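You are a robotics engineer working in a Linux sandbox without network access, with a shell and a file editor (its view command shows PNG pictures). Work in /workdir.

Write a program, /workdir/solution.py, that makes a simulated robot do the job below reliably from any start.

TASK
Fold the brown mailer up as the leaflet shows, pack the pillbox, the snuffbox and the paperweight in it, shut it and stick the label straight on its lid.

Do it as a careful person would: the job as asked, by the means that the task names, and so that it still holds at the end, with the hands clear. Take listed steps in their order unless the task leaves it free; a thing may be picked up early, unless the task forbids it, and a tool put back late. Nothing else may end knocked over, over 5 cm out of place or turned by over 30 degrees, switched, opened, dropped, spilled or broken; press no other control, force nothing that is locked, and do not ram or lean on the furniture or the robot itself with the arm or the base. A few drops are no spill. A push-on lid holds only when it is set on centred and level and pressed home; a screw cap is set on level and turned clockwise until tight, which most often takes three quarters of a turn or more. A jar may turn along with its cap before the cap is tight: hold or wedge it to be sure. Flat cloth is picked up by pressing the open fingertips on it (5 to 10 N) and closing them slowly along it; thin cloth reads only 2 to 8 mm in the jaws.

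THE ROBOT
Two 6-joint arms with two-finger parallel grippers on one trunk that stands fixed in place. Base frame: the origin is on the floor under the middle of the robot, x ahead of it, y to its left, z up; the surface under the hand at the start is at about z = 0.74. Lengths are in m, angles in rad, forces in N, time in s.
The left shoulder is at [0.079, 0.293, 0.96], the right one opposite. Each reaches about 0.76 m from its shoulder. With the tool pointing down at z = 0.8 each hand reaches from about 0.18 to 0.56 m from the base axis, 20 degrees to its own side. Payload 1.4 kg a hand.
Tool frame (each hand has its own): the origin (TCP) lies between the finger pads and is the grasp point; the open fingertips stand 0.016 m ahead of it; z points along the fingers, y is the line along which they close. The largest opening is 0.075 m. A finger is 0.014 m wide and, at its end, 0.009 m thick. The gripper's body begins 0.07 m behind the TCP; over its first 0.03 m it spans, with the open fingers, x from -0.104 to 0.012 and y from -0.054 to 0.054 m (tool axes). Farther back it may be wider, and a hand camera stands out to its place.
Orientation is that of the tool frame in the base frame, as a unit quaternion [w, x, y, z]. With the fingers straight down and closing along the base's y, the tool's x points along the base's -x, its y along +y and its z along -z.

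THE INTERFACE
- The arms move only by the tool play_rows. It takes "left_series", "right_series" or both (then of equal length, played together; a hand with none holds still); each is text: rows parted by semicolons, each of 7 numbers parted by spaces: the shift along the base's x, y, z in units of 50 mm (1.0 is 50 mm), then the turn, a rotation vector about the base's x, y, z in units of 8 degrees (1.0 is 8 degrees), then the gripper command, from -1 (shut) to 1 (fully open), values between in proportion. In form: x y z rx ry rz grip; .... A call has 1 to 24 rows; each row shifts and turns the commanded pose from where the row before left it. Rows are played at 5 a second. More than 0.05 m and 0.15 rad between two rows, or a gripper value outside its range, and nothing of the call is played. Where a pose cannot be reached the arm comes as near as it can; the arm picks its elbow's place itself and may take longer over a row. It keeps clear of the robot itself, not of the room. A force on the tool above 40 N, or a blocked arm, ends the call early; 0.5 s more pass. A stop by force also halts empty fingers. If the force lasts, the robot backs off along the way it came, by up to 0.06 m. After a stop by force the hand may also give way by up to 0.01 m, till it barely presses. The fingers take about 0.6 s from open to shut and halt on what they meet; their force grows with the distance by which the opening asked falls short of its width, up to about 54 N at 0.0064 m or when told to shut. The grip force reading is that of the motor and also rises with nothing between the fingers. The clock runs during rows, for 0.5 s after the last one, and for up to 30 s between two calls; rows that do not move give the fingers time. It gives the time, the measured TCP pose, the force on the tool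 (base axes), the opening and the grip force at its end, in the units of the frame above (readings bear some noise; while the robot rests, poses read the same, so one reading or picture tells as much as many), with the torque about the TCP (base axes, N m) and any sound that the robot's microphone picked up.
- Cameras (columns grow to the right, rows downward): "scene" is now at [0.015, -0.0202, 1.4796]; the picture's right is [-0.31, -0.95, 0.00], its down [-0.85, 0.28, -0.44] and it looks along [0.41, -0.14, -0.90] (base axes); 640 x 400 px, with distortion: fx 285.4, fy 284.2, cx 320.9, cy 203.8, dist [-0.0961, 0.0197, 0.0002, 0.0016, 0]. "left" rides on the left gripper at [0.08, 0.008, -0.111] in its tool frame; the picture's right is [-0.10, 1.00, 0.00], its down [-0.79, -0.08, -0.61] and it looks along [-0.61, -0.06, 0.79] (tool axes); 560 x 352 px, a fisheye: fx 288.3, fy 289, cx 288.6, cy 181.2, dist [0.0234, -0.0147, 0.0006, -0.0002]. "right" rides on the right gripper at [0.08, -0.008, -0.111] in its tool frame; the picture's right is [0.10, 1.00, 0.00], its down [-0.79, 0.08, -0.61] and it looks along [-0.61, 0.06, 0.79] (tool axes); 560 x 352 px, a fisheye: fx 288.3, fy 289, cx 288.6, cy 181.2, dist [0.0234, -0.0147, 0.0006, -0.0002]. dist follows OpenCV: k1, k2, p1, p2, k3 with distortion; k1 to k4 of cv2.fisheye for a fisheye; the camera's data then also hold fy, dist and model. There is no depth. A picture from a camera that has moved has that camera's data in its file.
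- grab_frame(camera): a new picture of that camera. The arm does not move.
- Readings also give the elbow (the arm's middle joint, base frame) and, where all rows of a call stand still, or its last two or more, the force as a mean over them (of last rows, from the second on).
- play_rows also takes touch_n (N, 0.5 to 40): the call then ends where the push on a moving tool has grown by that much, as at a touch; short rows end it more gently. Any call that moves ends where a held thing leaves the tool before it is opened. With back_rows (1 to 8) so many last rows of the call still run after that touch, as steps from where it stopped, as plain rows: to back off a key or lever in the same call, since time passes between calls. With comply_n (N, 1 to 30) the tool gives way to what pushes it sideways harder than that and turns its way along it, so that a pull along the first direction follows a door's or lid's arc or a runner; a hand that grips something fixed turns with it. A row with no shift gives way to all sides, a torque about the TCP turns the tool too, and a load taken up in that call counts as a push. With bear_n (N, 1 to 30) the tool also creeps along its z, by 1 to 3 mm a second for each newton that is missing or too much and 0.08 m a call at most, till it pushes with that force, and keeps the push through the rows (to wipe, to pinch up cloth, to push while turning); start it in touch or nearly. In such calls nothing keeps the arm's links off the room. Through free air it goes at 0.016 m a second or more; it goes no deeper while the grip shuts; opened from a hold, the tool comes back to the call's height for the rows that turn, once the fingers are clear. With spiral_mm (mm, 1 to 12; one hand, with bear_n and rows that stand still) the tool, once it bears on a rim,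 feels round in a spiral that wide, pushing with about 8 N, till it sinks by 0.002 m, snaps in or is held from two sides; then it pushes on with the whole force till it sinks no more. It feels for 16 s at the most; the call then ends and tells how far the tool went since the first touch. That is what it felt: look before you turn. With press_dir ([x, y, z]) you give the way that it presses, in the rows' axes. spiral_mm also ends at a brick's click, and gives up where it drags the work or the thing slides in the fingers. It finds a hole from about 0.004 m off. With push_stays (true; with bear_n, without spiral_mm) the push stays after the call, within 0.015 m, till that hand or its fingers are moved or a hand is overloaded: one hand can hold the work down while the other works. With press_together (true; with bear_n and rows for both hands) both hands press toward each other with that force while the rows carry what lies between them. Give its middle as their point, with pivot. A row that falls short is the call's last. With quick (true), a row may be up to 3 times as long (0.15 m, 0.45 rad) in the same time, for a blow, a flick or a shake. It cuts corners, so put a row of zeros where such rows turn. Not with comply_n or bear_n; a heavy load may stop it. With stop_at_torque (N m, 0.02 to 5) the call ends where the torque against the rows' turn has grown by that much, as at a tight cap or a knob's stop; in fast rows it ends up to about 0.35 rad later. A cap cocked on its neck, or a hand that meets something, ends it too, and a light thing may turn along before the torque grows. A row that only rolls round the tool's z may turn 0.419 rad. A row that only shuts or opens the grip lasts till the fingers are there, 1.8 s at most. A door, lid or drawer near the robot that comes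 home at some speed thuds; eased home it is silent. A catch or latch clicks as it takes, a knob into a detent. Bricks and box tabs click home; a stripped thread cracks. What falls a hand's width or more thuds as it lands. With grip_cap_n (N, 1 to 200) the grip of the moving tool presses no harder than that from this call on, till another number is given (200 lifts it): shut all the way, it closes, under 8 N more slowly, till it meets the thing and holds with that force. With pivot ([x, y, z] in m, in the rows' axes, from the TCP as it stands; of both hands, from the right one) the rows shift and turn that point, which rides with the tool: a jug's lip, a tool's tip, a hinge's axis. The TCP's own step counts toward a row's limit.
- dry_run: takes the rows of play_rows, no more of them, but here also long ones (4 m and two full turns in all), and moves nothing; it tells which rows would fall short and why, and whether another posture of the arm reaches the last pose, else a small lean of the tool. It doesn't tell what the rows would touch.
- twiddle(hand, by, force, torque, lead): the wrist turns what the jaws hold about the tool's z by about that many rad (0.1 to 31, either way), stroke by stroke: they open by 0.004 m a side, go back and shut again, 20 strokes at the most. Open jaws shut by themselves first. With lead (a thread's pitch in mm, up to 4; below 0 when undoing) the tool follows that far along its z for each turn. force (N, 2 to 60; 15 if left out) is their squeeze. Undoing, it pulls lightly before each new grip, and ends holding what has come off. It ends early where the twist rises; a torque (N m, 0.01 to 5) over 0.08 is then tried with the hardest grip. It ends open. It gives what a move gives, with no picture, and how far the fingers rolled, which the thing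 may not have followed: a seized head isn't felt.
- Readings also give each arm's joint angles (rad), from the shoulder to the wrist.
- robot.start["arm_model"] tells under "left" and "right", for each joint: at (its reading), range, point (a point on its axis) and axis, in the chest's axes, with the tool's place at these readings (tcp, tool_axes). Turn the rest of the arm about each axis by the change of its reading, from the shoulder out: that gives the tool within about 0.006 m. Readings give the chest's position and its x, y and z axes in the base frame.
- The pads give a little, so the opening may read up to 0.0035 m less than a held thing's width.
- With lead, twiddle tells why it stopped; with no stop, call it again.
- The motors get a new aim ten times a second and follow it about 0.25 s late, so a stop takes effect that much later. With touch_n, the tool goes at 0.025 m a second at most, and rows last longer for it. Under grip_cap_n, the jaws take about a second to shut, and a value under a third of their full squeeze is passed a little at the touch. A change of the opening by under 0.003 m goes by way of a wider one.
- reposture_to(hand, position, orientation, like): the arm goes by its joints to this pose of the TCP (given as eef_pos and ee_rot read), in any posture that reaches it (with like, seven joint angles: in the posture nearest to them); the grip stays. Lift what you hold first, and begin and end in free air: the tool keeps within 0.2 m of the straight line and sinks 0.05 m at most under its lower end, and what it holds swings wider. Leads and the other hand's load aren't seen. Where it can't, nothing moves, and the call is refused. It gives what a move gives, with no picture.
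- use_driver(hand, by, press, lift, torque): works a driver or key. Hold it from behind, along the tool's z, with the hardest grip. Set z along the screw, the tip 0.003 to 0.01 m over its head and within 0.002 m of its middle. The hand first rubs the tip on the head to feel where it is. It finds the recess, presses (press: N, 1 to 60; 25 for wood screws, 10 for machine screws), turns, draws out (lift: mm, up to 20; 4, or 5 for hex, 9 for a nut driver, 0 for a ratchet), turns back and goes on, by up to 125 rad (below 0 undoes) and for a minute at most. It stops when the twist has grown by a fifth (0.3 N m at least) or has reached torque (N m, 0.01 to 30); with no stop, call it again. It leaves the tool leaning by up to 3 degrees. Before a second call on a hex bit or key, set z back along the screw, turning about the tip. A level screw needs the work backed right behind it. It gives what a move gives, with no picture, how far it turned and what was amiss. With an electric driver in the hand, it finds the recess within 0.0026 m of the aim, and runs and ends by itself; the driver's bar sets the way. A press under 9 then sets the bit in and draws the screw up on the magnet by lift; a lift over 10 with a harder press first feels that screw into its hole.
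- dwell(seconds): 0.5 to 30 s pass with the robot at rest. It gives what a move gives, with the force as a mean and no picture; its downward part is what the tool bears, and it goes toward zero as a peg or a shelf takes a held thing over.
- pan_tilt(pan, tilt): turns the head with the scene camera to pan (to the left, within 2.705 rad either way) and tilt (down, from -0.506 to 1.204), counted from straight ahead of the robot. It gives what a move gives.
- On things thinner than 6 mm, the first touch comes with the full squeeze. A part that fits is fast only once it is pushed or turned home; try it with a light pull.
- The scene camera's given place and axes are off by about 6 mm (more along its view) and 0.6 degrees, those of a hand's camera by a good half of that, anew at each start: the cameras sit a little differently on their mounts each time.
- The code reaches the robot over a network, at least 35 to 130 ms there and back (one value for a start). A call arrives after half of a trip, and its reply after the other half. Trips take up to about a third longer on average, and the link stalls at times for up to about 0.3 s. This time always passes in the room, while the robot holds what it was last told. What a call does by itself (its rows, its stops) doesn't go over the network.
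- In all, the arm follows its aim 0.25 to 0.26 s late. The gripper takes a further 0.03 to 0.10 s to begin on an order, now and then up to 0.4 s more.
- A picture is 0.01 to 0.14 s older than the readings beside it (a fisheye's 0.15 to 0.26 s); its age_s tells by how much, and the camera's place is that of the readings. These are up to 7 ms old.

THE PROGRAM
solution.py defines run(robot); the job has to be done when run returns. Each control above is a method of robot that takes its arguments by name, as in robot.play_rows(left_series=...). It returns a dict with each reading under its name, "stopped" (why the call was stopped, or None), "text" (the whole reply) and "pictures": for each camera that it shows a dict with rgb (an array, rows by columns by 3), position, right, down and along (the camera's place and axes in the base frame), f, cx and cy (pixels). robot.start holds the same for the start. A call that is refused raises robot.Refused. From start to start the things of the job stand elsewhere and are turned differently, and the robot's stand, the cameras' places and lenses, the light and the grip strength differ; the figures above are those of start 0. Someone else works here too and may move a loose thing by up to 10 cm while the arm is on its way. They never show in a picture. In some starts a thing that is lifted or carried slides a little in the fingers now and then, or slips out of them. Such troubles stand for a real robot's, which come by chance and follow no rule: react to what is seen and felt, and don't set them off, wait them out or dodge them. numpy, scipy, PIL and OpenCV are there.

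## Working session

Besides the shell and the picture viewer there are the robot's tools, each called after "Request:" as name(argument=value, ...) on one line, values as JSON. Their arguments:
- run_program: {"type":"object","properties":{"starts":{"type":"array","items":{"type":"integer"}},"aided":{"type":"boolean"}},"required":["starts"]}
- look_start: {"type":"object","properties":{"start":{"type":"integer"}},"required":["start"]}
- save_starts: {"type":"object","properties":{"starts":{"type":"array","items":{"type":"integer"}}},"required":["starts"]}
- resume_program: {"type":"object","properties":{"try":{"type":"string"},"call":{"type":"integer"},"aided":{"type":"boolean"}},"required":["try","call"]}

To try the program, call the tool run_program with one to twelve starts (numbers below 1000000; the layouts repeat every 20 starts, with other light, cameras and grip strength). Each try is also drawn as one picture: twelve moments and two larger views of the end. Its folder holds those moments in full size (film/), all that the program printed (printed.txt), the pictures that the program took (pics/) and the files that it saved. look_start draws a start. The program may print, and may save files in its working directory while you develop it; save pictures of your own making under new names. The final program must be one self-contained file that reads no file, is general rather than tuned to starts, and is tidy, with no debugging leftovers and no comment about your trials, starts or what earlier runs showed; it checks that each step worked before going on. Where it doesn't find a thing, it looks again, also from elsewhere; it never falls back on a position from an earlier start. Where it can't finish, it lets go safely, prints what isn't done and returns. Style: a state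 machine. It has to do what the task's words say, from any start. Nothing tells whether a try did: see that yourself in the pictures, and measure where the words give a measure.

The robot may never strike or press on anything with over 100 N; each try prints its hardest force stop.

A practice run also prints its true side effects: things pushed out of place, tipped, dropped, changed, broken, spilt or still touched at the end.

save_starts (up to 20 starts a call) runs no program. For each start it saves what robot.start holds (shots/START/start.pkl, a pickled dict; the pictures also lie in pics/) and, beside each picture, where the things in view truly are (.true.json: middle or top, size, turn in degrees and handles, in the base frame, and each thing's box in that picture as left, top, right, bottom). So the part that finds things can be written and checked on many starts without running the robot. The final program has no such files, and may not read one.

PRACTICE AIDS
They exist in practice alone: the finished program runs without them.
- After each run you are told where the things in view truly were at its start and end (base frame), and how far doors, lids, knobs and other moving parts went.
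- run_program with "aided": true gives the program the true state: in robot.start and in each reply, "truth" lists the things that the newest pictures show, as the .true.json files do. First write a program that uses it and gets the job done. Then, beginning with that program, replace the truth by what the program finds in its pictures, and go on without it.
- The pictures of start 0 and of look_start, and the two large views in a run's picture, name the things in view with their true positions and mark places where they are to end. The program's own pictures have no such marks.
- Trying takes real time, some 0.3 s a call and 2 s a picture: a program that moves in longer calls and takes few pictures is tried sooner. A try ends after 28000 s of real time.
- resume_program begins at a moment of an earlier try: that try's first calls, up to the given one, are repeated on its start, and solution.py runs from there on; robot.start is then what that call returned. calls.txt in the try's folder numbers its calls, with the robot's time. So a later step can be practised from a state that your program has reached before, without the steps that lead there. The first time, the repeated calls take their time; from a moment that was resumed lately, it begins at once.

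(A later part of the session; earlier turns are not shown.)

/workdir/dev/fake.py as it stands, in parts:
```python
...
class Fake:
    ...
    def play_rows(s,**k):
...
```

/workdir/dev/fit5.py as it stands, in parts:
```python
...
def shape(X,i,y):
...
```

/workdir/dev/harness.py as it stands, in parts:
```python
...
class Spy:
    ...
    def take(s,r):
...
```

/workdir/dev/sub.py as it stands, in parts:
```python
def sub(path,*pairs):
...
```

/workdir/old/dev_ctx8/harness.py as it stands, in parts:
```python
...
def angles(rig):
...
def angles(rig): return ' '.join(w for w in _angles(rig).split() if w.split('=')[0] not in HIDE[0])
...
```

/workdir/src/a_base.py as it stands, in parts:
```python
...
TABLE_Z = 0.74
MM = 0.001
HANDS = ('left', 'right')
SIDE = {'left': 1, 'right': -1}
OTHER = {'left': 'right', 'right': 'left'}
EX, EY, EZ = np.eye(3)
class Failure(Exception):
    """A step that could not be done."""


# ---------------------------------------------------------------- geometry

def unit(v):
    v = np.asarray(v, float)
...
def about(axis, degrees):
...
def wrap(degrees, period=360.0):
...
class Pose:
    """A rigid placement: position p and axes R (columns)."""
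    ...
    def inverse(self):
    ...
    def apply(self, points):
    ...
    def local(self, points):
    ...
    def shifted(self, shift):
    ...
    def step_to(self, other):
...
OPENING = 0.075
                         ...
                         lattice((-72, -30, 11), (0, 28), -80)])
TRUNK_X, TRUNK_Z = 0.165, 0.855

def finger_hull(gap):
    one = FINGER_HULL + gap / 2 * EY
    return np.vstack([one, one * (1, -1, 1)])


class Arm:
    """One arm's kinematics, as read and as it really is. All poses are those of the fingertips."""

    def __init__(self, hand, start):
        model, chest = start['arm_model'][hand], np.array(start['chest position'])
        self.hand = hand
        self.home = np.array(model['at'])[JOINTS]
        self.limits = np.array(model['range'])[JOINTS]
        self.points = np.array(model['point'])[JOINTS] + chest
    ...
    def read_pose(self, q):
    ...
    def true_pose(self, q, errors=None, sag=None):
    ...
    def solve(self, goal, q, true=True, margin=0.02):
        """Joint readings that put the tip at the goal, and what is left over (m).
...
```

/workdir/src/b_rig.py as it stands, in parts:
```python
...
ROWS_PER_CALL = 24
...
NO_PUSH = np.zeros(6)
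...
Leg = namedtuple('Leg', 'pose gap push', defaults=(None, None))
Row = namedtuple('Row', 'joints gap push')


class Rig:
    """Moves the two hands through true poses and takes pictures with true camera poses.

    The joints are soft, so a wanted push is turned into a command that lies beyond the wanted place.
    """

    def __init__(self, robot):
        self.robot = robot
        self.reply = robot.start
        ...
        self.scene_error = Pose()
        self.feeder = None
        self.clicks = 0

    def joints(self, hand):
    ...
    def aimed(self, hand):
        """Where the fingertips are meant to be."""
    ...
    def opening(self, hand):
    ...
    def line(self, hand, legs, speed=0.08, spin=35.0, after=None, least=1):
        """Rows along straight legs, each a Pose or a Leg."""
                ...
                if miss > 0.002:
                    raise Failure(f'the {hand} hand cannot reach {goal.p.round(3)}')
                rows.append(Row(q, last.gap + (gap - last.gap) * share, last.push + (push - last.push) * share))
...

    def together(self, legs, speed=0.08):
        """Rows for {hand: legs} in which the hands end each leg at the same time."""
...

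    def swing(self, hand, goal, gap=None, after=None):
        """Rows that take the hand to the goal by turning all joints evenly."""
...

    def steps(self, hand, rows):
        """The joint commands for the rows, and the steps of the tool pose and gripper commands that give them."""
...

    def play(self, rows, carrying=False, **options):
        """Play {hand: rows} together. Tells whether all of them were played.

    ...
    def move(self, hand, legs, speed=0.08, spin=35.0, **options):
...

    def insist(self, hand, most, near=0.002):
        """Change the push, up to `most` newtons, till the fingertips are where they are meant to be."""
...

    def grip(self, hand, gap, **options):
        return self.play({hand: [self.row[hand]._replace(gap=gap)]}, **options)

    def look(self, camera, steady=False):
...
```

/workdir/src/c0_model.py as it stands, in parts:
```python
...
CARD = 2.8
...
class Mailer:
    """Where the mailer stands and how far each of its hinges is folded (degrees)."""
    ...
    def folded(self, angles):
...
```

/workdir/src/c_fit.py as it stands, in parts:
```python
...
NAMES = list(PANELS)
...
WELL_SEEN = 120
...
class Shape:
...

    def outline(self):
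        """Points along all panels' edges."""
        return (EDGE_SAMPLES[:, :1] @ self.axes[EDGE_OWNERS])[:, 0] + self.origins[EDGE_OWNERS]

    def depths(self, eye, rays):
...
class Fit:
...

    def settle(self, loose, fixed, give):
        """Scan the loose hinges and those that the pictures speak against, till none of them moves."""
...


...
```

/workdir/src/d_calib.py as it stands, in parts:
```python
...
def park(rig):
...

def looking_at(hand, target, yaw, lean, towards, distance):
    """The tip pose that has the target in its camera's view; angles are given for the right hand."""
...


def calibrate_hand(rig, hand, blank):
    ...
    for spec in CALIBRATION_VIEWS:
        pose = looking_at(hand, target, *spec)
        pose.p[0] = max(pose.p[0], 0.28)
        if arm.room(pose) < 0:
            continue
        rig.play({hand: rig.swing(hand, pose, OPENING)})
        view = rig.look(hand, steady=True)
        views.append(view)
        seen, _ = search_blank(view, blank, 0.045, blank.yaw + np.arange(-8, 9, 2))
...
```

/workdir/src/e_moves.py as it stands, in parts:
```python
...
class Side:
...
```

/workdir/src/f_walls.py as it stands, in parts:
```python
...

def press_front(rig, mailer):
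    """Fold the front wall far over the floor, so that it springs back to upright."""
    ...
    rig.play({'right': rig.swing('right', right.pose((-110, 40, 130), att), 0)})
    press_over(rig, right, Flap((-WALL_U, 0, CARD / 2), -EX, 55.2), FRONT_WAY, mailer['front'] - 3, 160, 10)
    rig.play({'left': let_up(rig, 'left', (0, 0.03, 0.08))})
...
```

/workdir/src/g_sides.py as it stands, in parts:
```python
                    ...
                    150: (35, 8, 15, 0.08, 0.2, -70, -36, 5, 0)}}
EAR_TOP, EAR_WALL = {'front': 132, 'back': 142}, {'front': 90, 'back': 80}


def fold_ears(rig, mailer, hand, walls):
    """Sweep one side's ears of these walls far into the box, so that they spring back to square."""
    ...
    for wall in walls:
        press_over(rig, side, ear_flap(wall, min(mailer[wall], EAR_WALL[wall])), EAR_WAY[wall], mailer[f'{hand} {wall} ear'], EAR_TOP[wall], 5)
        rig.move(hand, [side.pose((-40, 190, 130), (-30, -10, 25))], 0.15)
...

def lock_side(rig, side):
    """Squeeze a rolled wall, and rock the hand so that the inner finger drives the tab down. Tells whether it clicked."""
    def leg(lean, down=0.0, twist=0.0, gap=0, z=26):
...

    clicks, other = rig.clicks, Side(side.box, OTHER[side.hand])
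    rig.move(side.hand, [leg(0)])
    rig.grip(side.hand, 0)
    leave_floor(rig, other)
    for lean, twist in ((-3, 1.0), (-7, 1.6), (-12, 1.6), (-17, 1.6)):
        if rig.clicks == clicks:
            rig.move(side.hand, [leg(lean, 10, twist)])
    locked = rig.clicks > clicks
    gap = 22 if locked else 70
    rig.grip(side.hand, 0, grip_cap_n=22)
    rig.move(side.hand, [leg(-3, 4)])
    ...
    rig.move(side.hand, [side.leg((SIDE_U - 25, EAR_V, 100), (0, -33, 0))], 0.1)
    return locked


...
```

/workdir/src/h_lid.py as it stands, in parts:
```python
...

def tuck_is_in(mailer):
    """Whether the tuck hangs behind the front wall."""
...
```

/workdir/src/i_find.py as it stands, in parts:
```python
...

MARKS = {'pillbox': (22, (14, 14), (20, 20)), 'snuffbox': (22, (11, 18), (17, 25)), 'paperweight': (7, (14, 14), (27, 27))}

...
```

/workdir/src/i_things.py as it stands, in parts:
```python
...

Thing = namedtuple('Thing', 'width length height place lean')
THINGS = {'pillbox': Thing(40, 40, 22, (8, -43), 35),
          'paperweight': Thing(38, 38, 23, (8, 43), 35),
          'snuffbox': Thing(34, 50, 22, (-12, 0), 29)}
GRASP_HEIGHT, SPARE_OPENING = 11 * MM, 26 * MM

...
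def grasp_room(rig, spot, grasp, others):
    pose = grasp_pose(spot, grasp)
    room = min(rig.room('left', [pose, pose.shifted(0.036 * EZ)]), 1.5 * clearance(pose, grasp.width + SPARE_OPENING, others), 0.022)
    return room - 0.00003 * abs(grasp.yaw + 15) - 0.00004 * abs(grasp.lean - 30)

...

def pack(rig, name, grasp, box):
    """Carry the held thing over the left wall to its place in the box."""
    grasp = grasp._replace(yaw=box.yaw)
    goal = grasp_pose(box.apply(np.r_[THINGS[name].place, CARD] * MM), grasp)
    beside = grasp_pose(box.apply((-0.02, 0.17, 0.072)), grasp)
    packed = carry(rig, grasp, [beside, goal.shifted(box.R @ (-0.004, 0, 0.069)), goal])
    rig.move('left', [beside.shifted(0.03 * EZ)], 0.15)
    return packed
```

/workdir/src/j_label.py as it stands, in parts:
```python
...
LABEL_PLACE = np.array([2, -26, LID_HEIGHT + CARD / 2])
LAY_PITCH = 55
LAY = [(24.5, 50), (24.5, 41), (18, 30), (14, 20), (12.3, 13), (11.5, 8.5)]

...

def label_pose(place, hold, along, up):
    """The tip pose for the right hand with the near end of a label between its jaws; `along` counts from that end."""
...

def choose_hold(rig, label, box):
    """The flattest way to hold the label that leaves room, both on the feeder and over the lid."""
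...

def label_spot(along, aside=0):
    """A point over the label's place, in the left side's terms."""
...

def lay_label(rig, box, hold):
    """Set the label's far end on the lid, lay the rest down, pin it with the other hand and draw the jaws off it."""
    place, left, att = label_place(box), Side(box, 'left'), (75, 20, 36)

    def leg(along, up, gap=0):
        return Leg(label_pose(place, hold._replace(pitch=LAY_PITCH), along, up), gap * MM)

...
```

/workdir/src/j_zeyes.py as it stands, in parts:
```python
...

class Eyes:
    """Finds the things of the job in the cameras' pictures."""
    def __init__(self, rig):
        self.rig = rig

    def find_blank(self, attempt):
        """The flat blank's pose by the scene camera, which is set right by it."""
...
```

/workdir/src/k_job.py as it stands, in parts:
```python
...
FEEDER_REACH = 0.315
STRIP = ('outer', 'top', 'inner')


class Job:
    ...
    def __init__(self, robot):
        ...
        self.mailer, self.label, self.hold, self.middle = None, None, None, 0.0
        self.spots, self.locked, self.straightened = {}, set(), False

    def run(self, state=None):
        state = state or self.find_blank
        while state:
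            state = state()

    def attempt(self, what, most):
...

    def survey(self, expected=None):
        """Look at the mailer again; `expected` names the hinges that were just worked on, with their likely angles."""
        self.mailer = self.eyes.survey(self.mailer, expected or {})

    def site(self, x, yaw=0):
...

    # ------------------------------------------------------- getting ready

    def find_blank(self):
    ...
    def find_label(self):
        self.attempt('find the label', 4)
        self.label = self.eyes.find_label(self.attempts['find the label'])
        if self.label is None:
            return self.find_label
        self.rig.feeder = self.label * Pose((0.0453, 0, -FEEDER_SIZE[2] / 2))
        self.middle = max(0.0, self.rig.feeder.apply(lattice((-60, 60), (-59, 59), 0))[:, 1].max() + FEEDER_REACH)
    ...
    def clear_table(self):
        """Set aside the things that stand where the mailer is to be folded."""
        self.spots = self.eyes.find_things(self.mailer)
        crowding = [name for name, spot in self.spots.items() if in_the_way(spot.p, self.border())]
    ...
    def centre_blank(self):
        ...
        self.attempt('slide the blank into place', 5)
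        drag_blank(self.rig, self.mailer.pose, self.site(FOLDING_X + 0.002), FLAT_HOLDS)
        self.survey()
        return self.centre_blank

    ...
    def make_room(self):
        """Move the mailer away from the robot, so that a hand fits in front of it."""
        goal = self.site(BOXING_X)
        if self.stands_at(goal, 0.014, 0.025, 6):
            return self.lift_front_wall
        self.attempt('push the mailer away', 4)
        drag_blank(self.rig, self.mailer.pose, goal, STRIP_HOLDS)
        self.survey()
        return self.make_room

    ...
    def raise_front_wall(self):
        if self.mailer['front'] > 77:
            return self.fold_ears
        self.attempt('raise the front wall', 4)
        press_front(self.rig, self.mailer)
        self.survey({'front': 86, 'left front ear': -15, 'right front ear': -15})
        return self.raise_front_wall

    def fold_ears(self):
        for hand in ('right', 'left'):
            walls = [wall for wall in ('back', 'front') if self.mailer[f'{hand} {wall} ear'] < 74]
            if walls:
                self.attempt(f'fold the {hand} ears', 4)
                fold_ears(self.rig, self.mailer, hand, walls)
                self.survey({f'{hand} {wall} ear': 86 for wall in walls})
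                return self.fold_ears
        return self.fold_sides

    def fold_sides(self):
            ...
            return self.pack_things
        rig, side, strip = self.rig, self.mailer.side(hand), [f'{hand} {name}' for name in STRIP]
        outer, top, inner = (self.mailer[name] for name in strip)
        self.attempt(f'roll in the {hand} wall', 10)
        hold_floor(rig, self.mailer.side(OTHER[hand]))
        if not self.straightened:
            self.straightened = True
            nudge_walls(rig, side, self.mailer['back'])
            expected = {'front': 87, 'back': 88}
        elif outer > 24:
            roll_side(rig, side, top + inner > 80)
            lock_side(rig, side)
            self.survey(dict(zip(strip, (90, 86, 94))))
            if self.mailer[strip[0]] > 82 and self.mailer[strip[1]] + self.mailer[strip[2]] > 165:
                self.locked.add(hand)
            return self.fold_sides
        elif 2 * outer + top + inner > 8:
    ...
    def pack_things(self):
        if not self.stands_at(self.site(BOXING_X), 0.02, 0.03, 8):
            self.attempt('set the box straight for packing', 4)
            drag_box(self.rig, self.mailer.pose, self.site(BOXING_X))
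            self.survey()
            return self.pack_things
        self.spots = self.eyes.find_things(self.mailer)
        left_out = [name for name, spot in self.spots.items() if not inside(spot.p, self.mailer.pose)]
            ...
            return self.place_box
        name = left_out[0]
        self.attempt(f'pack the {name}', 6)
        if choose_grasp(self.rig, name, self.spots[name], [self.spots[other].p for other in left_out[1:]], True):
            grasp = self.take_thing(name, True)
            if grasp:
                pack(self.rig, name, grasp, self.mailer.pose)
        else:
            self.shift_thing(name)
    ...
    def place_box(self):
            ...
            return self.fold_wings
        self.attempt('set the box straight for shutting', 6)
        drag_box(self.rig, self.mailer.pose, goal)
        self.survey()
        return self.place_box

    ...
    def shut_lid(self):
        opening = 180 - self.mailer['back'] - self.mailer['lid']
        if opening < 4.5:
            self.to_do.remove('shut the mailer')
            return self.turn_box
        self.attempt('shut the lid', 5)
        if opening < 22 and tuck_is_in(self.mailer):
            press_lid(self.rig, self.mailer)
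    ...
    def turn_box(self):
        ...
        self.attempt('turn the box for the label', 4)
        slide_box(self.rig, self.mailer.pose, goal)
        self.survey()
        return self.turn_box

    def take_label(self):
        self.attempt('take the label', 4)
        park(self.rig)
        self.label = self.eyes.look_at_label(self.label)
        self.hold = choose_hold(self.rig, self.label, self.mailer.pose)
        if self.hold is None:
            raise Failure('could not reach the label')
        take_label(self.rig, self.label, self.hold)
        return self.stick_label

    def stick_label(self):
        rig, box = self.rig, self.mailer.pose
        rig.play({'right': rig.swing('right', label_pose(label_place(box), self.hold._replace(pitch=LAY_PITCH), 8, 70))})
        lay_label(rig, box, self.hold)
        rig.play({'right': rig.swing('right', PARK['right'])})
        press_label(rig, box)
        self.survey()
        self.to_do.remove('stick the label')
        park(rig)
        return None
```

```bash
cd /workdir; python3 - <<'E'
exec(open('dev/sub.py').read())
sub('src/a_base.py',
('''    """A step that could not be done."""
''','''    """A step that could not be done."""


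class OutOfReach(Failure):
    """A pose that an arm cannot take."""
'''),
('''    return np.vstack([one, one * (1, -1, 1)])

''','''    return np.vstack([one, one * (1, -1, 1)])


def hand_distances(poses, gap, points):
    """For each tip pose, how near the hand comes to any of the points."""
    boxes = np.concatenate([HAND_BOXES, FINGER_BOXES + gap / 2 * EY])[:, :, None]
    spots = [pose.local(points) for pose in poses]
    spots = [np.c_[spot[:, 0], np.abs(spot[:, 1]), spot[:, 2]] for spot in spots]
    return np.array([np.linalg.norm(np.maximum(boxes[:, 0] - spot, spot - boxes[:, 1]).clip(0), axis=2).min() for spot in spots])

'''),
('''TRUNK_X, TRUNK_Z''' + ''' = 0.165''','''HAND_BOXES = np.array([[(-104, 0, -145), (12, 54, -86)], [(12, 0, -146), (98, 22, -108)], [(-77, 0, -260), (-11, 33, -145)]]) * MM
FINGER_BOXES = np.array([[(-12, 0, -15), (7, 7, 0)], [(-30, 0, -35), (8, 12, -15)], [(-50, 0, -58), (9, 19, -35)], [(-74, 0, -86), (11, 28, -58)]]) * MM
TRUNK_X, TRUNK_Z = 0.165'''))
s=open('src/b_rig.py').read()
a=s.index('    def swing(self'); b=s.index('    def steps(self')
s=s[:a]+'''    def turn_joints(self, hand, goal, gap, before):
        """Rows that take the hand to the goal by turning all joints evenly."""
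        arm, first = self.arms[hand], before.joints
        last, miss = arm.solve(goal, first)
        if miss > 0.0001:
            last, miss = min((last, miss), arm.solve(goal, arm.home), key=lambda found: found[1])
        if miss > 0.002:
            raise OutOfReach(f'the {hand} hand cannot reach {goal.p.round(3)}')
        poses = [arm.read_pose(first + (last - first) * t) for t in np.linspace(0, 1, 9)]
        steps = np.array([a.step_to(b) for a, b in zip(poses, poses[1:])]) * 8
        count = int(max(np.linalg.norm(steps[:, :3], axis=1).max() / 0.035,
                        np.linalg.norm(steps[:, 3:], axis=1).max() / 0.12)) + 1
        return [Row(first + (last - first) * k / count, gap, NO_PUSH) for k in range(1, count + 1)]

    def swing(self, hand, goal, gap=None, after=None):
        """Rows that take the hand to the goal through free air, by a detour if the mailer is in the way."""
        arm, before, best = self.arms[hand], after or self.row[hand], (-np.inf, None)
        start, gap = arm.true_pose(before.joints), before.gap if gap is None else gap
        enough = min(0.02, *hand_distances([start, goal], gap, self.card)) - 0.002
        for detour in DETOURS:
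            stops = [pose.shifted(np.multiply(shift, (MM, SIDE[hand] * MM, MM))) for pose, shift in zip((start, goal), detour) if shift]
            if any(arm.room(stop) < 0 for stop in stops):
                continue
            rows = [before]
            for stop in stops + [goal]:
                rows += self.turn_joints(hand, stop, gap, rows[-1])
            way = [arm.true_pose(q) for a, b in zip(rows, rows[1:]) for q in ((a.joints + b.joints) / 2, b.joints)]
            room = hand_distances(way, gap, self.card).min()
            if room > best[0] + 0.002:
                best = room, rows[1:]
            if room > enough:
                break
        return best[1]

'''+s[b:]
a=s.index('    def play(self'); b=s.index('    def settle(self')
s=s[:a]+'''    def in_reach(self, hand, rows):
        """Whether the robot itself finds that it can play these rows."""
        kept = self.row[hand], self.command[hand], self.heading[hand]
        _, steps = self.steps(hand, rows[::-1 - len(rows) // ROWS_PER_CALL][::-1])
        self.row[hand], self.command[hand], self.heading[hand] = kept
        return 'short' not in self.robot.dry_run(**{hand + '_series': series(steps)})['text']

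    def play(self, rows, carrying=False, resumes=3, **options):
        """Play {hand: rows} together. Tells whether all of them were played.

        The robot stops when something leaves a hand, and when the joints' friction adds too much to a push.
        Unless the thing was being carried or a hand is off its course, the rows then go on, after a push more gently.
        """
        length = max(len(r) for r in rows.values())
        rows = {hand: r + [r[-1]] * (length - len(r)) for hand, r in rows.items()}
        commands, steps = zip(*(self.steps(hand, r) for hand, r in rows.items()))
        steps = np.array(steps)
        size = np.maximum(np.linalg.norm(steps[..., :3], axis=2) / 0.048, np.linalg.norm(steps[..., 3:6], axis=2) / 0.145)
        parts = size.max(axis=0).astype(int) + 1
        steps[..., :6] /= parts[:, None]
        steps, source = np.repeat(steps, parts, axis=1), np.repeat(np.arange(length), parts)
        for first in range(0, steps.shape[1], ROWS_PER_CALL):
            call = {hand + '_series': series(part[first:first + ROWS_PER_CALL]) for hand, part in zip(rows, steps)}
            self.reply = self.robot.play_rows(**call, **options)
            self.clicks += 'click' in self.reply['text']
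            stop = self.reply['stopped'] or ''
            row = re.search(r'row (\\d+)', stop) or re.search(r'out of reach.*?row (\\d+)', self.reply['text'])
            last = source[first + int(row.group(1)) - 1] if row else length - 1
            if stop:
                rest = {hand: [self.row[hand]] for hand in HANDS if self.row[hand].push.any()}
                rest |= {hand: r[min(last + 1, length - 1):] for hand, r in rows.items()}
                rubbed = 'passed its limit' in stop and all(self.is_near(hand, r[max(last - 3, 0):last + 1]) for hand, r in rows.items())
                for hand in HANDS:
                    self.settle(hand)
                if rubbed:
                    rest = {hand: [row._replace(push=0.85 * row.push) for row in r] for hand, r in rest.items()}
                go_on = rubbed or 'left the tool' in stop and not carrying
                return bool(go_on and resumes) and self.play(rest, carrying, resumes - 1, **options)
            if row:
                for hand, command in zip(rows, commands):
                    self.row[hand], self.command[hand] = rows[hand][last], command[last]
                return False
        return True

    def is_near(self, hand, rows):
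        tip = self.tip(hand).p
        return min(np.linalg.norm(self.arms[hand].true_pose(row.joints).p - tip) for row in rows) < 0.03

'''+s[b:]
a=s.index('    def insist(self'); b=s.index('    def grip(self')
s=s[:a]+s[b:]
s=s.replace("raise Failure(f'the {hand} hand cannot reach","raise OutOfReach(f'the {hand} hand cannot reach")
s=s.replace('''Row = namedtuple('Row', 'joints gap push')
''','''Row = namedtuple('Row', 'joints gap push')

OUT, UP, AWAY = (0, 60, 15), (0, 10, 70), (0, 90, 90)
DETOURS = [(None, None), (OUT, None), (None, OUT), (UP, None), (None, UP), (OUT, OUT), (UP, UP), (OUT, UP), (UP, OUT), (AWAY, AWAY)]


def series(steps):
    """Steps of the tool pose with gripper commands, in the form and units of the robot's rows."""
    units = np.repeat([0.05, np.radians(8), 1], [3, 3, 1])
    return '; '.join(' '.join(f'{number:.5f}' for number in step / units) for step in steps)
''')
s=s.replace('''        self.feeder = None
''','''        self.feeder = None
        self.card = np.zeros((1, 3))
''')
open('src/b_rig.py','w').write(s)
sub('src/c_fit.py',('''    def outline(self):
        """Points along all panels' edges."""
        return (EDGE_SAMPLES[:, :1] @ self.axes[EDGE_OWNERS])[:, 0] + self.origins[EDGE_OWNERS]
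''','''    def points(self):
        """Points along all panels' edges, and some between these."""
        edges = (EDGE_SAMPLES[:, :1] @ self.axes[EDGE_OWNERS])[:, 0] + self.origins[EDGE_OWNERS]
        return np.vstack([edges, (edges + self.corners[EDGE_OWNERS, :4].mean(axis=1))[::3] / 2])
'''))
sub('src/d_calib.py',('''        pose = looking_at(hand, target, *spec)
        pose.p[0] = max(pose.p[0], 0.28)
        if arm.room(pose) < 0:
            continue
''','''        pose = looking_at(hand, target, *spec)
        pose.p[0] = max(pose.p[0], 0.28)
        nearby = (pose.shifted(SIDE[hand] * aside * EY) for aside in (0, 0.04, 0.08, 0.12))
        pose = next((pose for pose in nearby if arm.room(pose) > 0), None)
        if pose is None:
            continue
'''))
sub('src/f_walls.py',("def press_front(rig, mailer):","def press_front(rig, mailer, more):"),("mailer['front'] - 3, 160, 10)","mailer['front'] - 3, 161 + more, 10)"))
sub('src/g_sides.py',("def fold_ears(rig, mailer, hand, walls):","def fold_ears(rig, mailer, hand, walls, more):"),
("EAR_TOP[wall], 5)","EAR_TOP[wall] + more, 5)"),("{'front': 132, 'back': 142}","{'front': 134, 'back': 142}"),
('''def lock_side(rig, side):
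    """Squeeze a rolled wall, and rock the hand so that the inner finger drives the tab down. Tells whether it clicked."""''',
'''def lock_side(rig, side, clicks):
    """Squeeze a rolled wall, and rock the hand so that the inner finger drives the tab down, till there is one more click."""'''),
("    clicks, other = rig.clicks, Side(side.box, OTHER[side.hand])\n",""),
("    leave_floor(rig, other)\n","    leave_floor(rig, Side(side.box, OTHER[side.hand]))\n"),
('''    locked = rig.clicks > clicks
    gap = 22 if locked else 70
''','''    gap = 22 if rig.clicks > clicks else 70
'''),("    return locked\n",""))
sub('src/i_find.py',("'paperweight': (7,","'paperweight': (9,"))
sub('src/i_things.py',
("""Thing = namedtuple('Thing', 'width length height place lean')
THINGS = {'pillbox': Thing(40, 40, 22, (8, -43), 35),
          'paperweight': Thing(38, 38, 23, (8, 43), 35),
          'snuffbox': Thing(34, 50, 22, (-12, 0), 29)}
""","""Thing = namedtuple('Thing', 'width length u lean')
THINGS = {'pillbox': Thing(40, 40, 8, 35), 'paperweight': Thing(38, 38, 8, 35), 'snuffbox': Thing(34, 50, -12, 29)}
SLOTS, SLOT_ROOM = (-43, 43, 0), 47
"""),
("""    room = min(rig.room('left', [pose, pose.shifted(0.036 * EZ)]), 1.5 * clearance(pose, grasp.width + SPARE_OPENING, others), 0.022)
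""","""    poses, gap = [pose, pose.shifted(0.036 * EZ)], grasp.width + SPARE_OPENING
    room = min(rig.room('left', poses), 1.5 * clearance(pose, gap, others), 4 * hand_distances(poses, gap, rig.card).min() - 0.016, 0.022)
"""),
('''def pack(rig, name, grasp, box):
    """Carry the held thing over the left wall to its place in the box."""
    grasp = grasp._replace(yaw=box.yaw)
    goal = grasp_pose(box.apply(np.r_[THINGS[name].place, CARD] * MM), grasp)
    beside = grasp_pose(box.apply((-0.02, 0.17, 0.072)), grasp)
    packed = carry(rig, grasp, [beside, goal.shifted(box.R @ (-0.004, 0, 0.069)), goal])
    rig.move('left', [beside.shifted(0.03 * EZ)], 0.15)
    return packed
''','''def slot_room(v, taken):
    return min((abs(v - other) for other in taken), default=np.inf)


def way_into_box(box, u, v, grasp):
    """Poses beside the box, over a place on its floor and at that place."""
    grasp = grasp._replace(yaw=box.yaw)
    goal = grasp_pose(box.apply(np.array([u, v, CARD]) * MM), grasp)
    return [grasp_pose(box.apply((-0.02, 0.17, 0.072)), grasp), goal.shifted(box.R @ (-0.004, 0, 0.069)), goal]


def widen_slot(rig, box, slot, taken):
    """Put the shut fingertips between the things in the box and open them, to make room for one more."""
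    grasp = Grasp(0, 32, 0)
    entry = max(range(-60, 61, 2), key=lambda v: min(slot_room(v, taken), 36) - 0.2 * abs(v - slot))
    way, (beside, above, goal) = (way_into_box(box, 4, v, grasp) for v in (entry, slot))
    rows = rig.swing('left', beside.shifted(0.03 * EZ), 0)
    rig.play({'left': rows + rig.line('left', way[1:2], 0.12, after=rows[-1])})
    if rig.move('left', way[2:], 0.05):
        rig.play({'left': rig.line('left', [Leg(goal, (56 - abs(slot) / 4) * MM)], 0.03, least=8)})
    rig.move('left', [Leg(None, 0.02), above, beside.shifted(0.03 * EZ)], 0.12)


def pack(rig, name, grasp, box, slot):
    """Carry the held thing over the left wall to its place in the box."""
    way = way_into_box(box, THINGS[name].u, slot, grasp)
    carry(rig, grasp, way)
    rig.move('left', [way[0].shifted(0.03 * EZ)], 0.15)
'''))
s=open('src/j_label.py').read()
a=s.index('def choose_hold'); b=s.index('def label_spot')
s=s[:a]+'''def label_in_hand(tip, hold):
    """Where a label that is held so should be; it droops a little."""
    end = tip * label_pose(Pose(), hold, LABEL_LENGTH / 2, 0).inverse() * Pose(R=about(EY, 93 - hold.pitch))
    return end * Pose((LABEL_LENGTH / 2 - LABEL_DEPTH) * MM * EX)


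def approach_label(rig, legs):
    rows = rig.swing('right', legs[0].pose.shifted(0.03 * EZ), legs[0].gap)
    return rows + rig.line('right', legs[:3], 0.04, after=rows[-1])


def choose_hold(rig, label, box):
    """The flattest way to hold the label that leaves room, both on the feeder and over the lid."""
    arm, holds = rig.arms['right'], []
    for roll in (-90, 90):
        for slant in range(-30, 31, 15):
            laying = Hold(roll, slant, LAY_PITCH)
            laid = min(arm.room(label_pose(label_place(box), laying, *key)) for key in (LAY[-1], (-25, 14), OVER_LID))
            for pitch in (55, 45, 35, 25, 15):
                hold = laying._replace(pitch=pitch)
                poses = [leg.pose for leg in scoop(label, hold)[1:3]] + [label_pose(label, hold, 25, 90)]
                room = min(laid, 0.016, *map(arm.room, poses))
                if room > -0.002:
                    holds.append((room - 0.00008 * abs(slant) - 0.0005 * (LAY_PITCH - pitch) - 0.002 * (roll > 0), hold))
    for _, hold in sorted(holds, reverse=True):
        if rig.in_reach('right', approach_label(rig, scoop(label, hold))):
            return hold
    raise Failure('could not reach the label')


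def take_label(rig, label, hold):
    """Pinch the label's free end and peel it off the feeder."""
    legs = scoop(label, hold)
    rig.play({'right': approach_label(rig, legs)})
    rig.move('right', legs[3:], 0.008)
    rig.grip('right', 0)
    rig.move('right', [label_pose(label, hold, *key) for key in ((17, 27), (25, 55), (25, 90))], 0.04)


'''+s[b:]
s=s.replace("LAY_PITCH = 55\n","LAY_PITCH, OVER_LID = 55, (8, 70)\n")
s=s.replace('''def lay_label(rig, box, hold):
    """Set the label's far end on the lid, lay the rest down, pin it with the other hand and draw the jaws off it."""
    place, left, att = label_place(box), Side(box, 'left'), (75, 20, 36)
''','''def lay_label(rig, box, hold, slip):
    """Set the label's far end on the lid, lay the rest down, pin it with the other hand and draw the jaws off it."""
    place, left, att = label_place(box) * slip.inverse(), Side(box, 'left'), (75, 20, 36)
''').replace("label_pose(place, hold._replace(pitch=LAY_PITCH), along, up)","label_pose(place, hold, along, up)")
open('src/j_label.py','w').write(s)
s=open('src/j_zeyes.py').read()
s=s.replace('''class Eyes:''','''THING_AREA, LABEL_AREA = ((0.47, 0.22), (0.33, 0.45)), ((0.38, -0.38), (0.22, 0.24))


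class Eyes:''')
s+='''
    def survey(self, mailer, expected, fixed):
        """The mailer as it is now. If it isn't seen where it should be, it is sought all over the table."""
        for attempt in range(3):
            self.views = self.watch(mailer.pose)
            seen, support = fit_mailer(self.views, mailer, expected, fixed)
            if support < 0.8 * WELL_SEEN:
                park(self.rig)
                guess = mailer.folded(expected) if attempt else mailer
                pose, _ = search_mailer(self.rig.look('scene'), guess, 0.22, mailer.pose.yaw + np.arange(-90, 91, 6))
                mailer = Mailer(pose, mailer.angles)
            elif attempt or np.linalg.norm(seen.pose.p - mailer.pose.p) < 0.07:
                return seen
            else:
                mailer, self.rig.card = seen, Shape(seen).points()
        raise Failure('lost sight of the mailer')

    def tour(self, hand, area, z):
        """Views of an area, each with the part to search: from the head with the hands parked, then also from a hand over it."""
        rig, (middle, reach) = self.rig, area
        park(rig)
        yield rig.look('scene'), middle, reach
        for share in ((0, 0), (-0.3, 0.45), (0.3, 0.3), (0, -0.45)):
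            target = middle + np.multiply(share, reach) * (1, SIDE[hand])
            pose = looking_at(hand, np.r_[target, z], 0, 0, 0, 0.36)
            pose.p[0] = np.clip(pose.p[0], 0.27, 0.42)
            if rig.arms[hand].room(pose) > 0:
                rig.play({hand: rig.swing(hand, pose, OPENING)})
                yield rig.look('scene'), middle, reach
                yield rig.look(hand, steady=True), target, 0.18

    def find_things(self):
        """Where each of the things to pack stands."""
        spots = {}
        for view, around, reach in self.tour('left', THING_AREA, TABLE_Z):
            for name in THINGS.keys() - spots.keys():
                spot, score = find_thing(view, name, around, reach)
                if score > 0.7:
                    spots[name] = spot
            if len(spots) == len(THINGS):
                return {name: spots[name] for name in THINGS}
        raise Failure('could not find the ' + ' and the '.join(THINGS.keys() - spots.keys()))

    def look_closely(self, name, spot, grasp):
        """A thing's pose from just before the grasp, or None if it isn't there."""
        rig = self.rig
        rig.play({'left': rig.swing('left', grasp_pose(spot.p, grasp) * Pose((0, 0, -0.07)), OPENING)})
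        spot, score = find_thing(rig.look('left', steady=True), name, spot.p[:2], 0.12)
        return spot if score > 0.65 else None

    def find_label(self):
        """The label's pose on its feeder."""
        for view, around, reach in self.tour('right', LABEL_AREA, LABEL_Z):
            label, score = find_label(view, around, reach)
            if score > 0.7:
                return label
        raise Failure('could not find the label')

    def look_at_label(self, label):
        """The label's pose from close by, or None if it isn't there."""
        rig = self.rig
        rig.play({'right': rig.swing('right', looking_at('right', label.p, label.yaw, 0, 0, 0.19), OPENING)})
        label, score = find_label(rig.look('right', steady=True), label.p[:2], 0.07)
        return label if score > 0.7 else None

    def label_slip(self, hold):
        """How the label lies in the right hand, against how it should, or None if it isn't there."""
        rig = self.rig
        meant = label_in_hand(rig.tip('right'), hold)
        fits = [fit_label(view, fit_label(view, meant)[0]) for view in (rig.look('scene'), rig.look('left'))]
        label, score = fits[0] if fits[0][1] > 0.4 else max(fits, key=lambda fit: fit[1])
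        return None if score < 0.2 else meant.inverse() * label if score > 0.4 else Pose()

    def label_on_lid(self, box):
        """The label's pose against its place on the lid by the latest survey, or None if it isn't there."""
        place = label_place(box)
        label, score = max((find_label(view, place.p[:2], 0.07, place.p[2]) for view in self.views), key=lambda found: min(found[1], 0.8))
        return place.inverse() * label if score > 0.6 else None
'''
s=s.replace("        self.rig = rig\n\n    def find_blank","        self.rig, self.views = rig, []\n\n    def find_blank")
open('src/j_zeyes.py','w').write(s)

sub('src/k_job.py',
("STRIP = ('outer', 'top', 'inner')\n","STRIP = ('outer', 'top', 'inner')\nLOCKED_SIDE = {'outer': 90, 'top': 84, 'inner': 96, 'front ear': 90, 'back ear': 90}\n"),
("self.spots, self.locked, self.straightened = {}, set(), False","self.spots, self.locked, self.fixed = {}, set(), {}"),
('''    def run(self, state=None):
        state = state or self.find_blank
        while state:
            state = state()
''','''    def run(self):
        state = self.find_blank
        while state:
            state = self.step(state)

    def step(self, state):
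        """Run one state. If an arm couldn't make its move, the state begins again after a new look."""
        try:
            return state()
        except (OutOfReach, self.rig.robot.Refused) as trouble:
            self.attempt(f'go on: {trouble}'.split('[')[0], 3)
            let_go(self.rig)
            if self.label:
                self.survey()
            return state
'''),
('''    def survey(self, expected=None):
        """Look at the mailer again; `expected` names the hinges that were just worked on, with their likely angles."""
        self.mailer = self.eyes.survey(self.mailer, expected or {})
''','''    def survey(self, expected=None, pose=None):
        """Look at the mailer again, given the likely angles of the hinges that were just worked on, or its likely new pose."""
        mailer, expected = Mailer(pose or self.mailer.pose, self.mailer.angles), expected or {}
        self.rig.card = np.vstack([Shape(mailer).points(), Shape(mailer.folded(expected)).points()])
        self.mailer = self.eyes.survey(mailer, expected, self.fixed)
        self.rig.card = Shape(self.mailer).points()
'''),
('''    # ------------------------------------------------------- getting ready
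''','''    def move_mailer(self, goal):
        """Slide the half-folded mailer: by its side strips while they lie flat, later by its front wall."""
        self.attempt('slide the mailer into place', 16)
        if all(self.mailer[f'{hand} outer'] < 15 for hand in HANDS):
            drag_blank(self.rig, self.mailer.pose, goal, STRIP_HOLDS)
        else:
            drag_box(self.rig, self.mailer.pose, goal)
        self.survey(pose=goal)

    def put_back(self):
        """Slide the mailer back if the work on it has pushed it off its site. Tells whether it had to."""
        strayed = not self.stands_at(self.site(BOXING_X), 0.024, 0.035, 8)
        if strayed:
            self.move_mailer(self.site(BOXING_X))
        return strayed

    # ------------------------------------------------------- getting ready
'''),
('''        self.attempt('find the label', 4)
        self.label = self.eyes.find_label(self.attempts['find the label'])
        if self.label is None:
            return self.find_label
''','''        self.label = self.eyes.find_label()
'''),
("self.eyes.find_things(self.mailer)","self.eyes.find_things()"),
('''        drag_blank(self.rig, self.mailer.pose, self.site(FOLDING_X + 0.002), FLAT_HOLDS)
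        self.survey()
''','''        drag_blank(self.rig, self.mailer.pose, self.site(FOLDING_X + 0.002), FLAT_HOLDS)
        self.survey(pose=self.site(FOLDING_X))
'''),
('''        goal = self.site(BOXING_X)
        if self.stands_at(goal, 0.014, 0.025, 6):
            return self.lift_front_wall
        self.attempt('push the mailer away', 4)
        drag_blank(self.rig, self.mailer.pose, goal, STRIP_HOLDS)
        self.survey()
''','''        if self.stands_at(self.site(BOXING_X + 0.003), 0.012, 0.025, 6):
            return self.lift_front_wall
        self.move_mailer(self.site(BOXING_X + 0.004))
'''),
('''        if self.mailer['front'] > 77:
            return self.fold_ears
        self.attempt('raise the front wall', 4)
        press_front(self.rig, self.mailer)
        self.survey({'front': 86, 'left front ear': -15, 'right front ear': -15})
''','''        tries = self.attempts['raise the front wall']
        if self.mailer['front'] > (85 if tries < 2 else 80):
            return self.fold_ears
        if not self.put_back():
            self.attempt('raise the front wall', 4)
            press_front(self.rig, self.mailer, 3 * min(tries, 2))
            self.survey({'front': 87, 'left front ear': 0, 'right front ear': 0})
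'''),
('''            walls = [wall for wall in ('back', 'front') if self.mailer[f'{hand} {wall} ear'] < 74]
            if walls:
                self.attempt(f'fold the {hand} ears', 4)
                fold_ears(self.rig, self.mailer, hand, walls)
                self.survey({f'{hand} {wall} ear': 86 for wall in walls})
                return self.fold_ears
        return self.fold_sides
''','''            tries = self.attempts[f'fold the {hand} ears']
            walls = [wall for wall in ('back', 'front') if self.mailer[f'{hand} {wall} ear'] < (81 if tries < 2 else 74)]
            if walls:
                if not self.put_back():
                    self.attempt(f'fold the {hand} ears', 4)
                    fold_ears(self.rig, self.mailer, hand, walls, 8 * min(tries, 2))
                    self.survey({f'{hand} {wall} ear': 86 for wall in walls})
                return self.fold_ears
        self.fixed |= {name: self.mailer[name] for name in NAMES if name.endswith('ear')}
        return self.fold_sides
'''),
('''        rig, side, strip = self.rig, self.mailer.side(hand), [f'{hand} {name}' for name in STRIP]
''','''        if self.put_back():
            return self.fold_sides
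        rig, side, strip = self.rig, self.mailer.side(hand), [f'{hand} {name}' for name in STRIP]
'''),
("self.attempt(f'roll in the {hand} wall', 10)","self.attempt(f'roll in the {hand} wall', 13)"),
('''        if not self.straightened:
            self.straightened = True
''','''        leaning = min(self.mailer['front'], self.mailer['back']) < 83 and self.attempts['nudges'] <= self.attempts['rolls'] + (outer > 24)
        if leaning or not self.attempts['nudges']:
            self.attempts['nudges'] += 1
'''),
('''            roll_side(rig, side, top + inner > 80)
            lock_side(rig, side)
            self.survey(dict(zip(strip, (90, 86, 94))))
            if self.mailer[strip[0]] > 82 and self.mailer[strip[1]] + self.mailer[strip[2]] > 165:
                self.locked.add(hand)
''','''            self.attempts['rolls'] += 1
            clicks = rig.clicks
            roll_side(rig, side, top + inner > 80)
            lock_side(rig, side, clicks)
            self.survey(dict(zip(strip, (90, 84, 96) if rig.clicks > clicks else (52, 45, 65))))
            if self.mailer[strip[0]] > 80 and self.mailer[strip[1]] + self.mailer[strip[2]] > 160:
                self.locked.add(hand)
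                self.fixed |= {f'{hand} {name}': angle for name, angle in LOCKED_SIDE.items()}
'''),
('''        if not self.stands_at(self.site(BOXING_X), 0.02, 0.03, 8):
            self.attempt('set the box straight for packing', 4)
            drag_box(self.rig, self.mailer.pose, self.site(BOXING_X))
            self.survey()
            return self.pack_things
''','''        if self.put_back():
            return self.pack_things
'''),
('''        name = left_out[0]
''','''        name, box = left_out[0], self.mailer.pose
'''),
('''            grasp = self.take_thing(name, True)
            if grasp:
                pack(self.rig, name, grasp, self.mailer.pose)
''','''            taken = [box.local(spot.p)[1] / MM for other, spot in self.spots.items() if other not in left_out]
            slot = max(SLOTS, key=lambda v: min(slot_room(v, taken), SLOT_ROOM))
            if slot_room(slot, taken) < SLOT_ROOM:
                widen_slot(self.rig, box, slot, taken)
            grasp = self.take_thing(name, True)
            if grasp:
                pack(self.rig, name, grasp, box, slot)
'''),
('''        self.attempt('set the box straight for shutting', 6)
        drag_box(self.rig, self.mailer.pose, goal)
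        self.survey()
''','''        self.move_mailer(goal)
'''),
('''        self.attempt('shut the lid', 5)
''','''        self.attempt('shut the lid', 6)
        self.fixed |= {f'{hand} wing': 88 for hand in HANDS}
'''),
('''        slide_box(self.rig, self.mailer.pose, goal)
        self.survey()
''','''        slide_box(self.rig, self.mailer.pose, goal)
        self.survey(pose=goal)
'''))
s=open('src/k_job.py').read()
s=s[:s.index('    def take_label(self)')]+'''    def take_label(self):
        self.attempt('take the label', 4)
        rig, box = self.rig, self.mailer.pose
        rig.play({'left': rig.swing('left', watch_pose(box, 'left'))})
        label = self.eyes.look_at_label(self.label)
        if label is None:
            self.label = self.eyes.find_label()
            return self.take_label
        hold = choose_hold(rig, label, box)
        take_label(rig, label, hold)
        self.hold = hold._replace(pitch=LAY_PITCH)
        rig.play({'right': rig.swing('right', label_pose(label_place(box), self.hold, *OVER_LID))})
        return self.stick_label

    def stick_label(self):
        rig, box = self.rig, self.mailer.pose
        slip = self.eyes.label_slip(self.hold)
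        if slip is None:
            return self.take_label
        lay_label(rig, box, self.hold, slip)
        rig.play({'right': rig.swing('right', PARK['right'])})
        press_label(rig, box)
        self.survey()
        return self.check_parcel

    def check_parcel(self):
        if not is_shut(self.mailer):
            self.attempt('keep the lid shut', 3)
            press_lid(self.rig, self.mailer)
            self.survey({'lid': 90})
            return self.check_parcel
        label = self.eyes.label_on_lid(self.mailer.pose)
        if label is None or abs(wrap(label.yaw, 180)) > 6:
            raise Failure('the label is not seen lying straight on the lid')
        self.to_do.remove('stick the label')
        park(self.rig)
        return None


def run(robot):
    job = Job(robot)
    try:
        job.run()
    except Failure as trouble:
        let_go(job.rig)
        print(f'Stopped: {trouble}. Not done: {", ".join(job.to_do)}.')
'''
s=s.replace('''        opening = 180 - self.mailer['back'] - self.mailer['lid']
        if opening < 4.5:
''','''        if is_shut(self.mailer):
''').replace("        if opening < 22 and tuck_is_in(self.mailer):","        if is_shut(self.mailer, 22) and tuck_is_in(self.mailer):")
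open('src/k_job.py','w').write(s)
sub('src/h_lid.py',('def tuck_is_in(mailer):','''def is_shut(mailer, gape=4.5):
    return mailer['back'] + mailer['lid'] > 180 - gape


def tuck_is_in(mailer):'''))
sub('src/d_calib.py',('def looking_at(','''def let_go(rig):
    """Take the pushes off, set down what is held, and draw both hands back and away."""
    for hand in HANDS:
        try:
            rig.move(hand, [Leg(None, push=NO_PUSH)])
            tip = rig.aimed(hand)
            if rig.row[hand].gap == 0 and rig.opening(hand) > 0.025:
                rig.move(hand, [tip.shifted((TABLE_Z + 0.006 - tip.p[2]) * EZ)], touch_n=8)
            rig.grip(hand, min(rig.opening(hand) + 0.012, OPENING), grip_cap_n=200)
            rig.move(hand, [rig.aimed(hand) * Pose((0, 0, -0.04))])
        except (OutOfReach, rig.robot.Refused):
            rig.settle(hand)
    park(rig)


def looking_at('''))
E
grep -n "Failure" src/*.py | cut -c1-120
```

```text
src/a_base.py:19:class Failure(Exception):
src/a_base.py:23:class OutOfReach(Failure):
src/j_label.py:60:    raise Failure('could not reach the label')
src/j_zeyes.py:58:        raise Failure('lost sight of the mailer')
src/j_zeyes.py:84:        raise Failure('could not find the ' + ' and the '.join(THINGS.keys() - spots.keys()))
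src/j_zeyes.py:99:        raise Failure('could not find the label')
src/k_job.py:41:            raise Failure(f'could not {what}')
src/k_job.py:350:            raise Failure('the label is not seen lying straight on the lid')
src/k_job.py:360:    except Failure as trouble:
```

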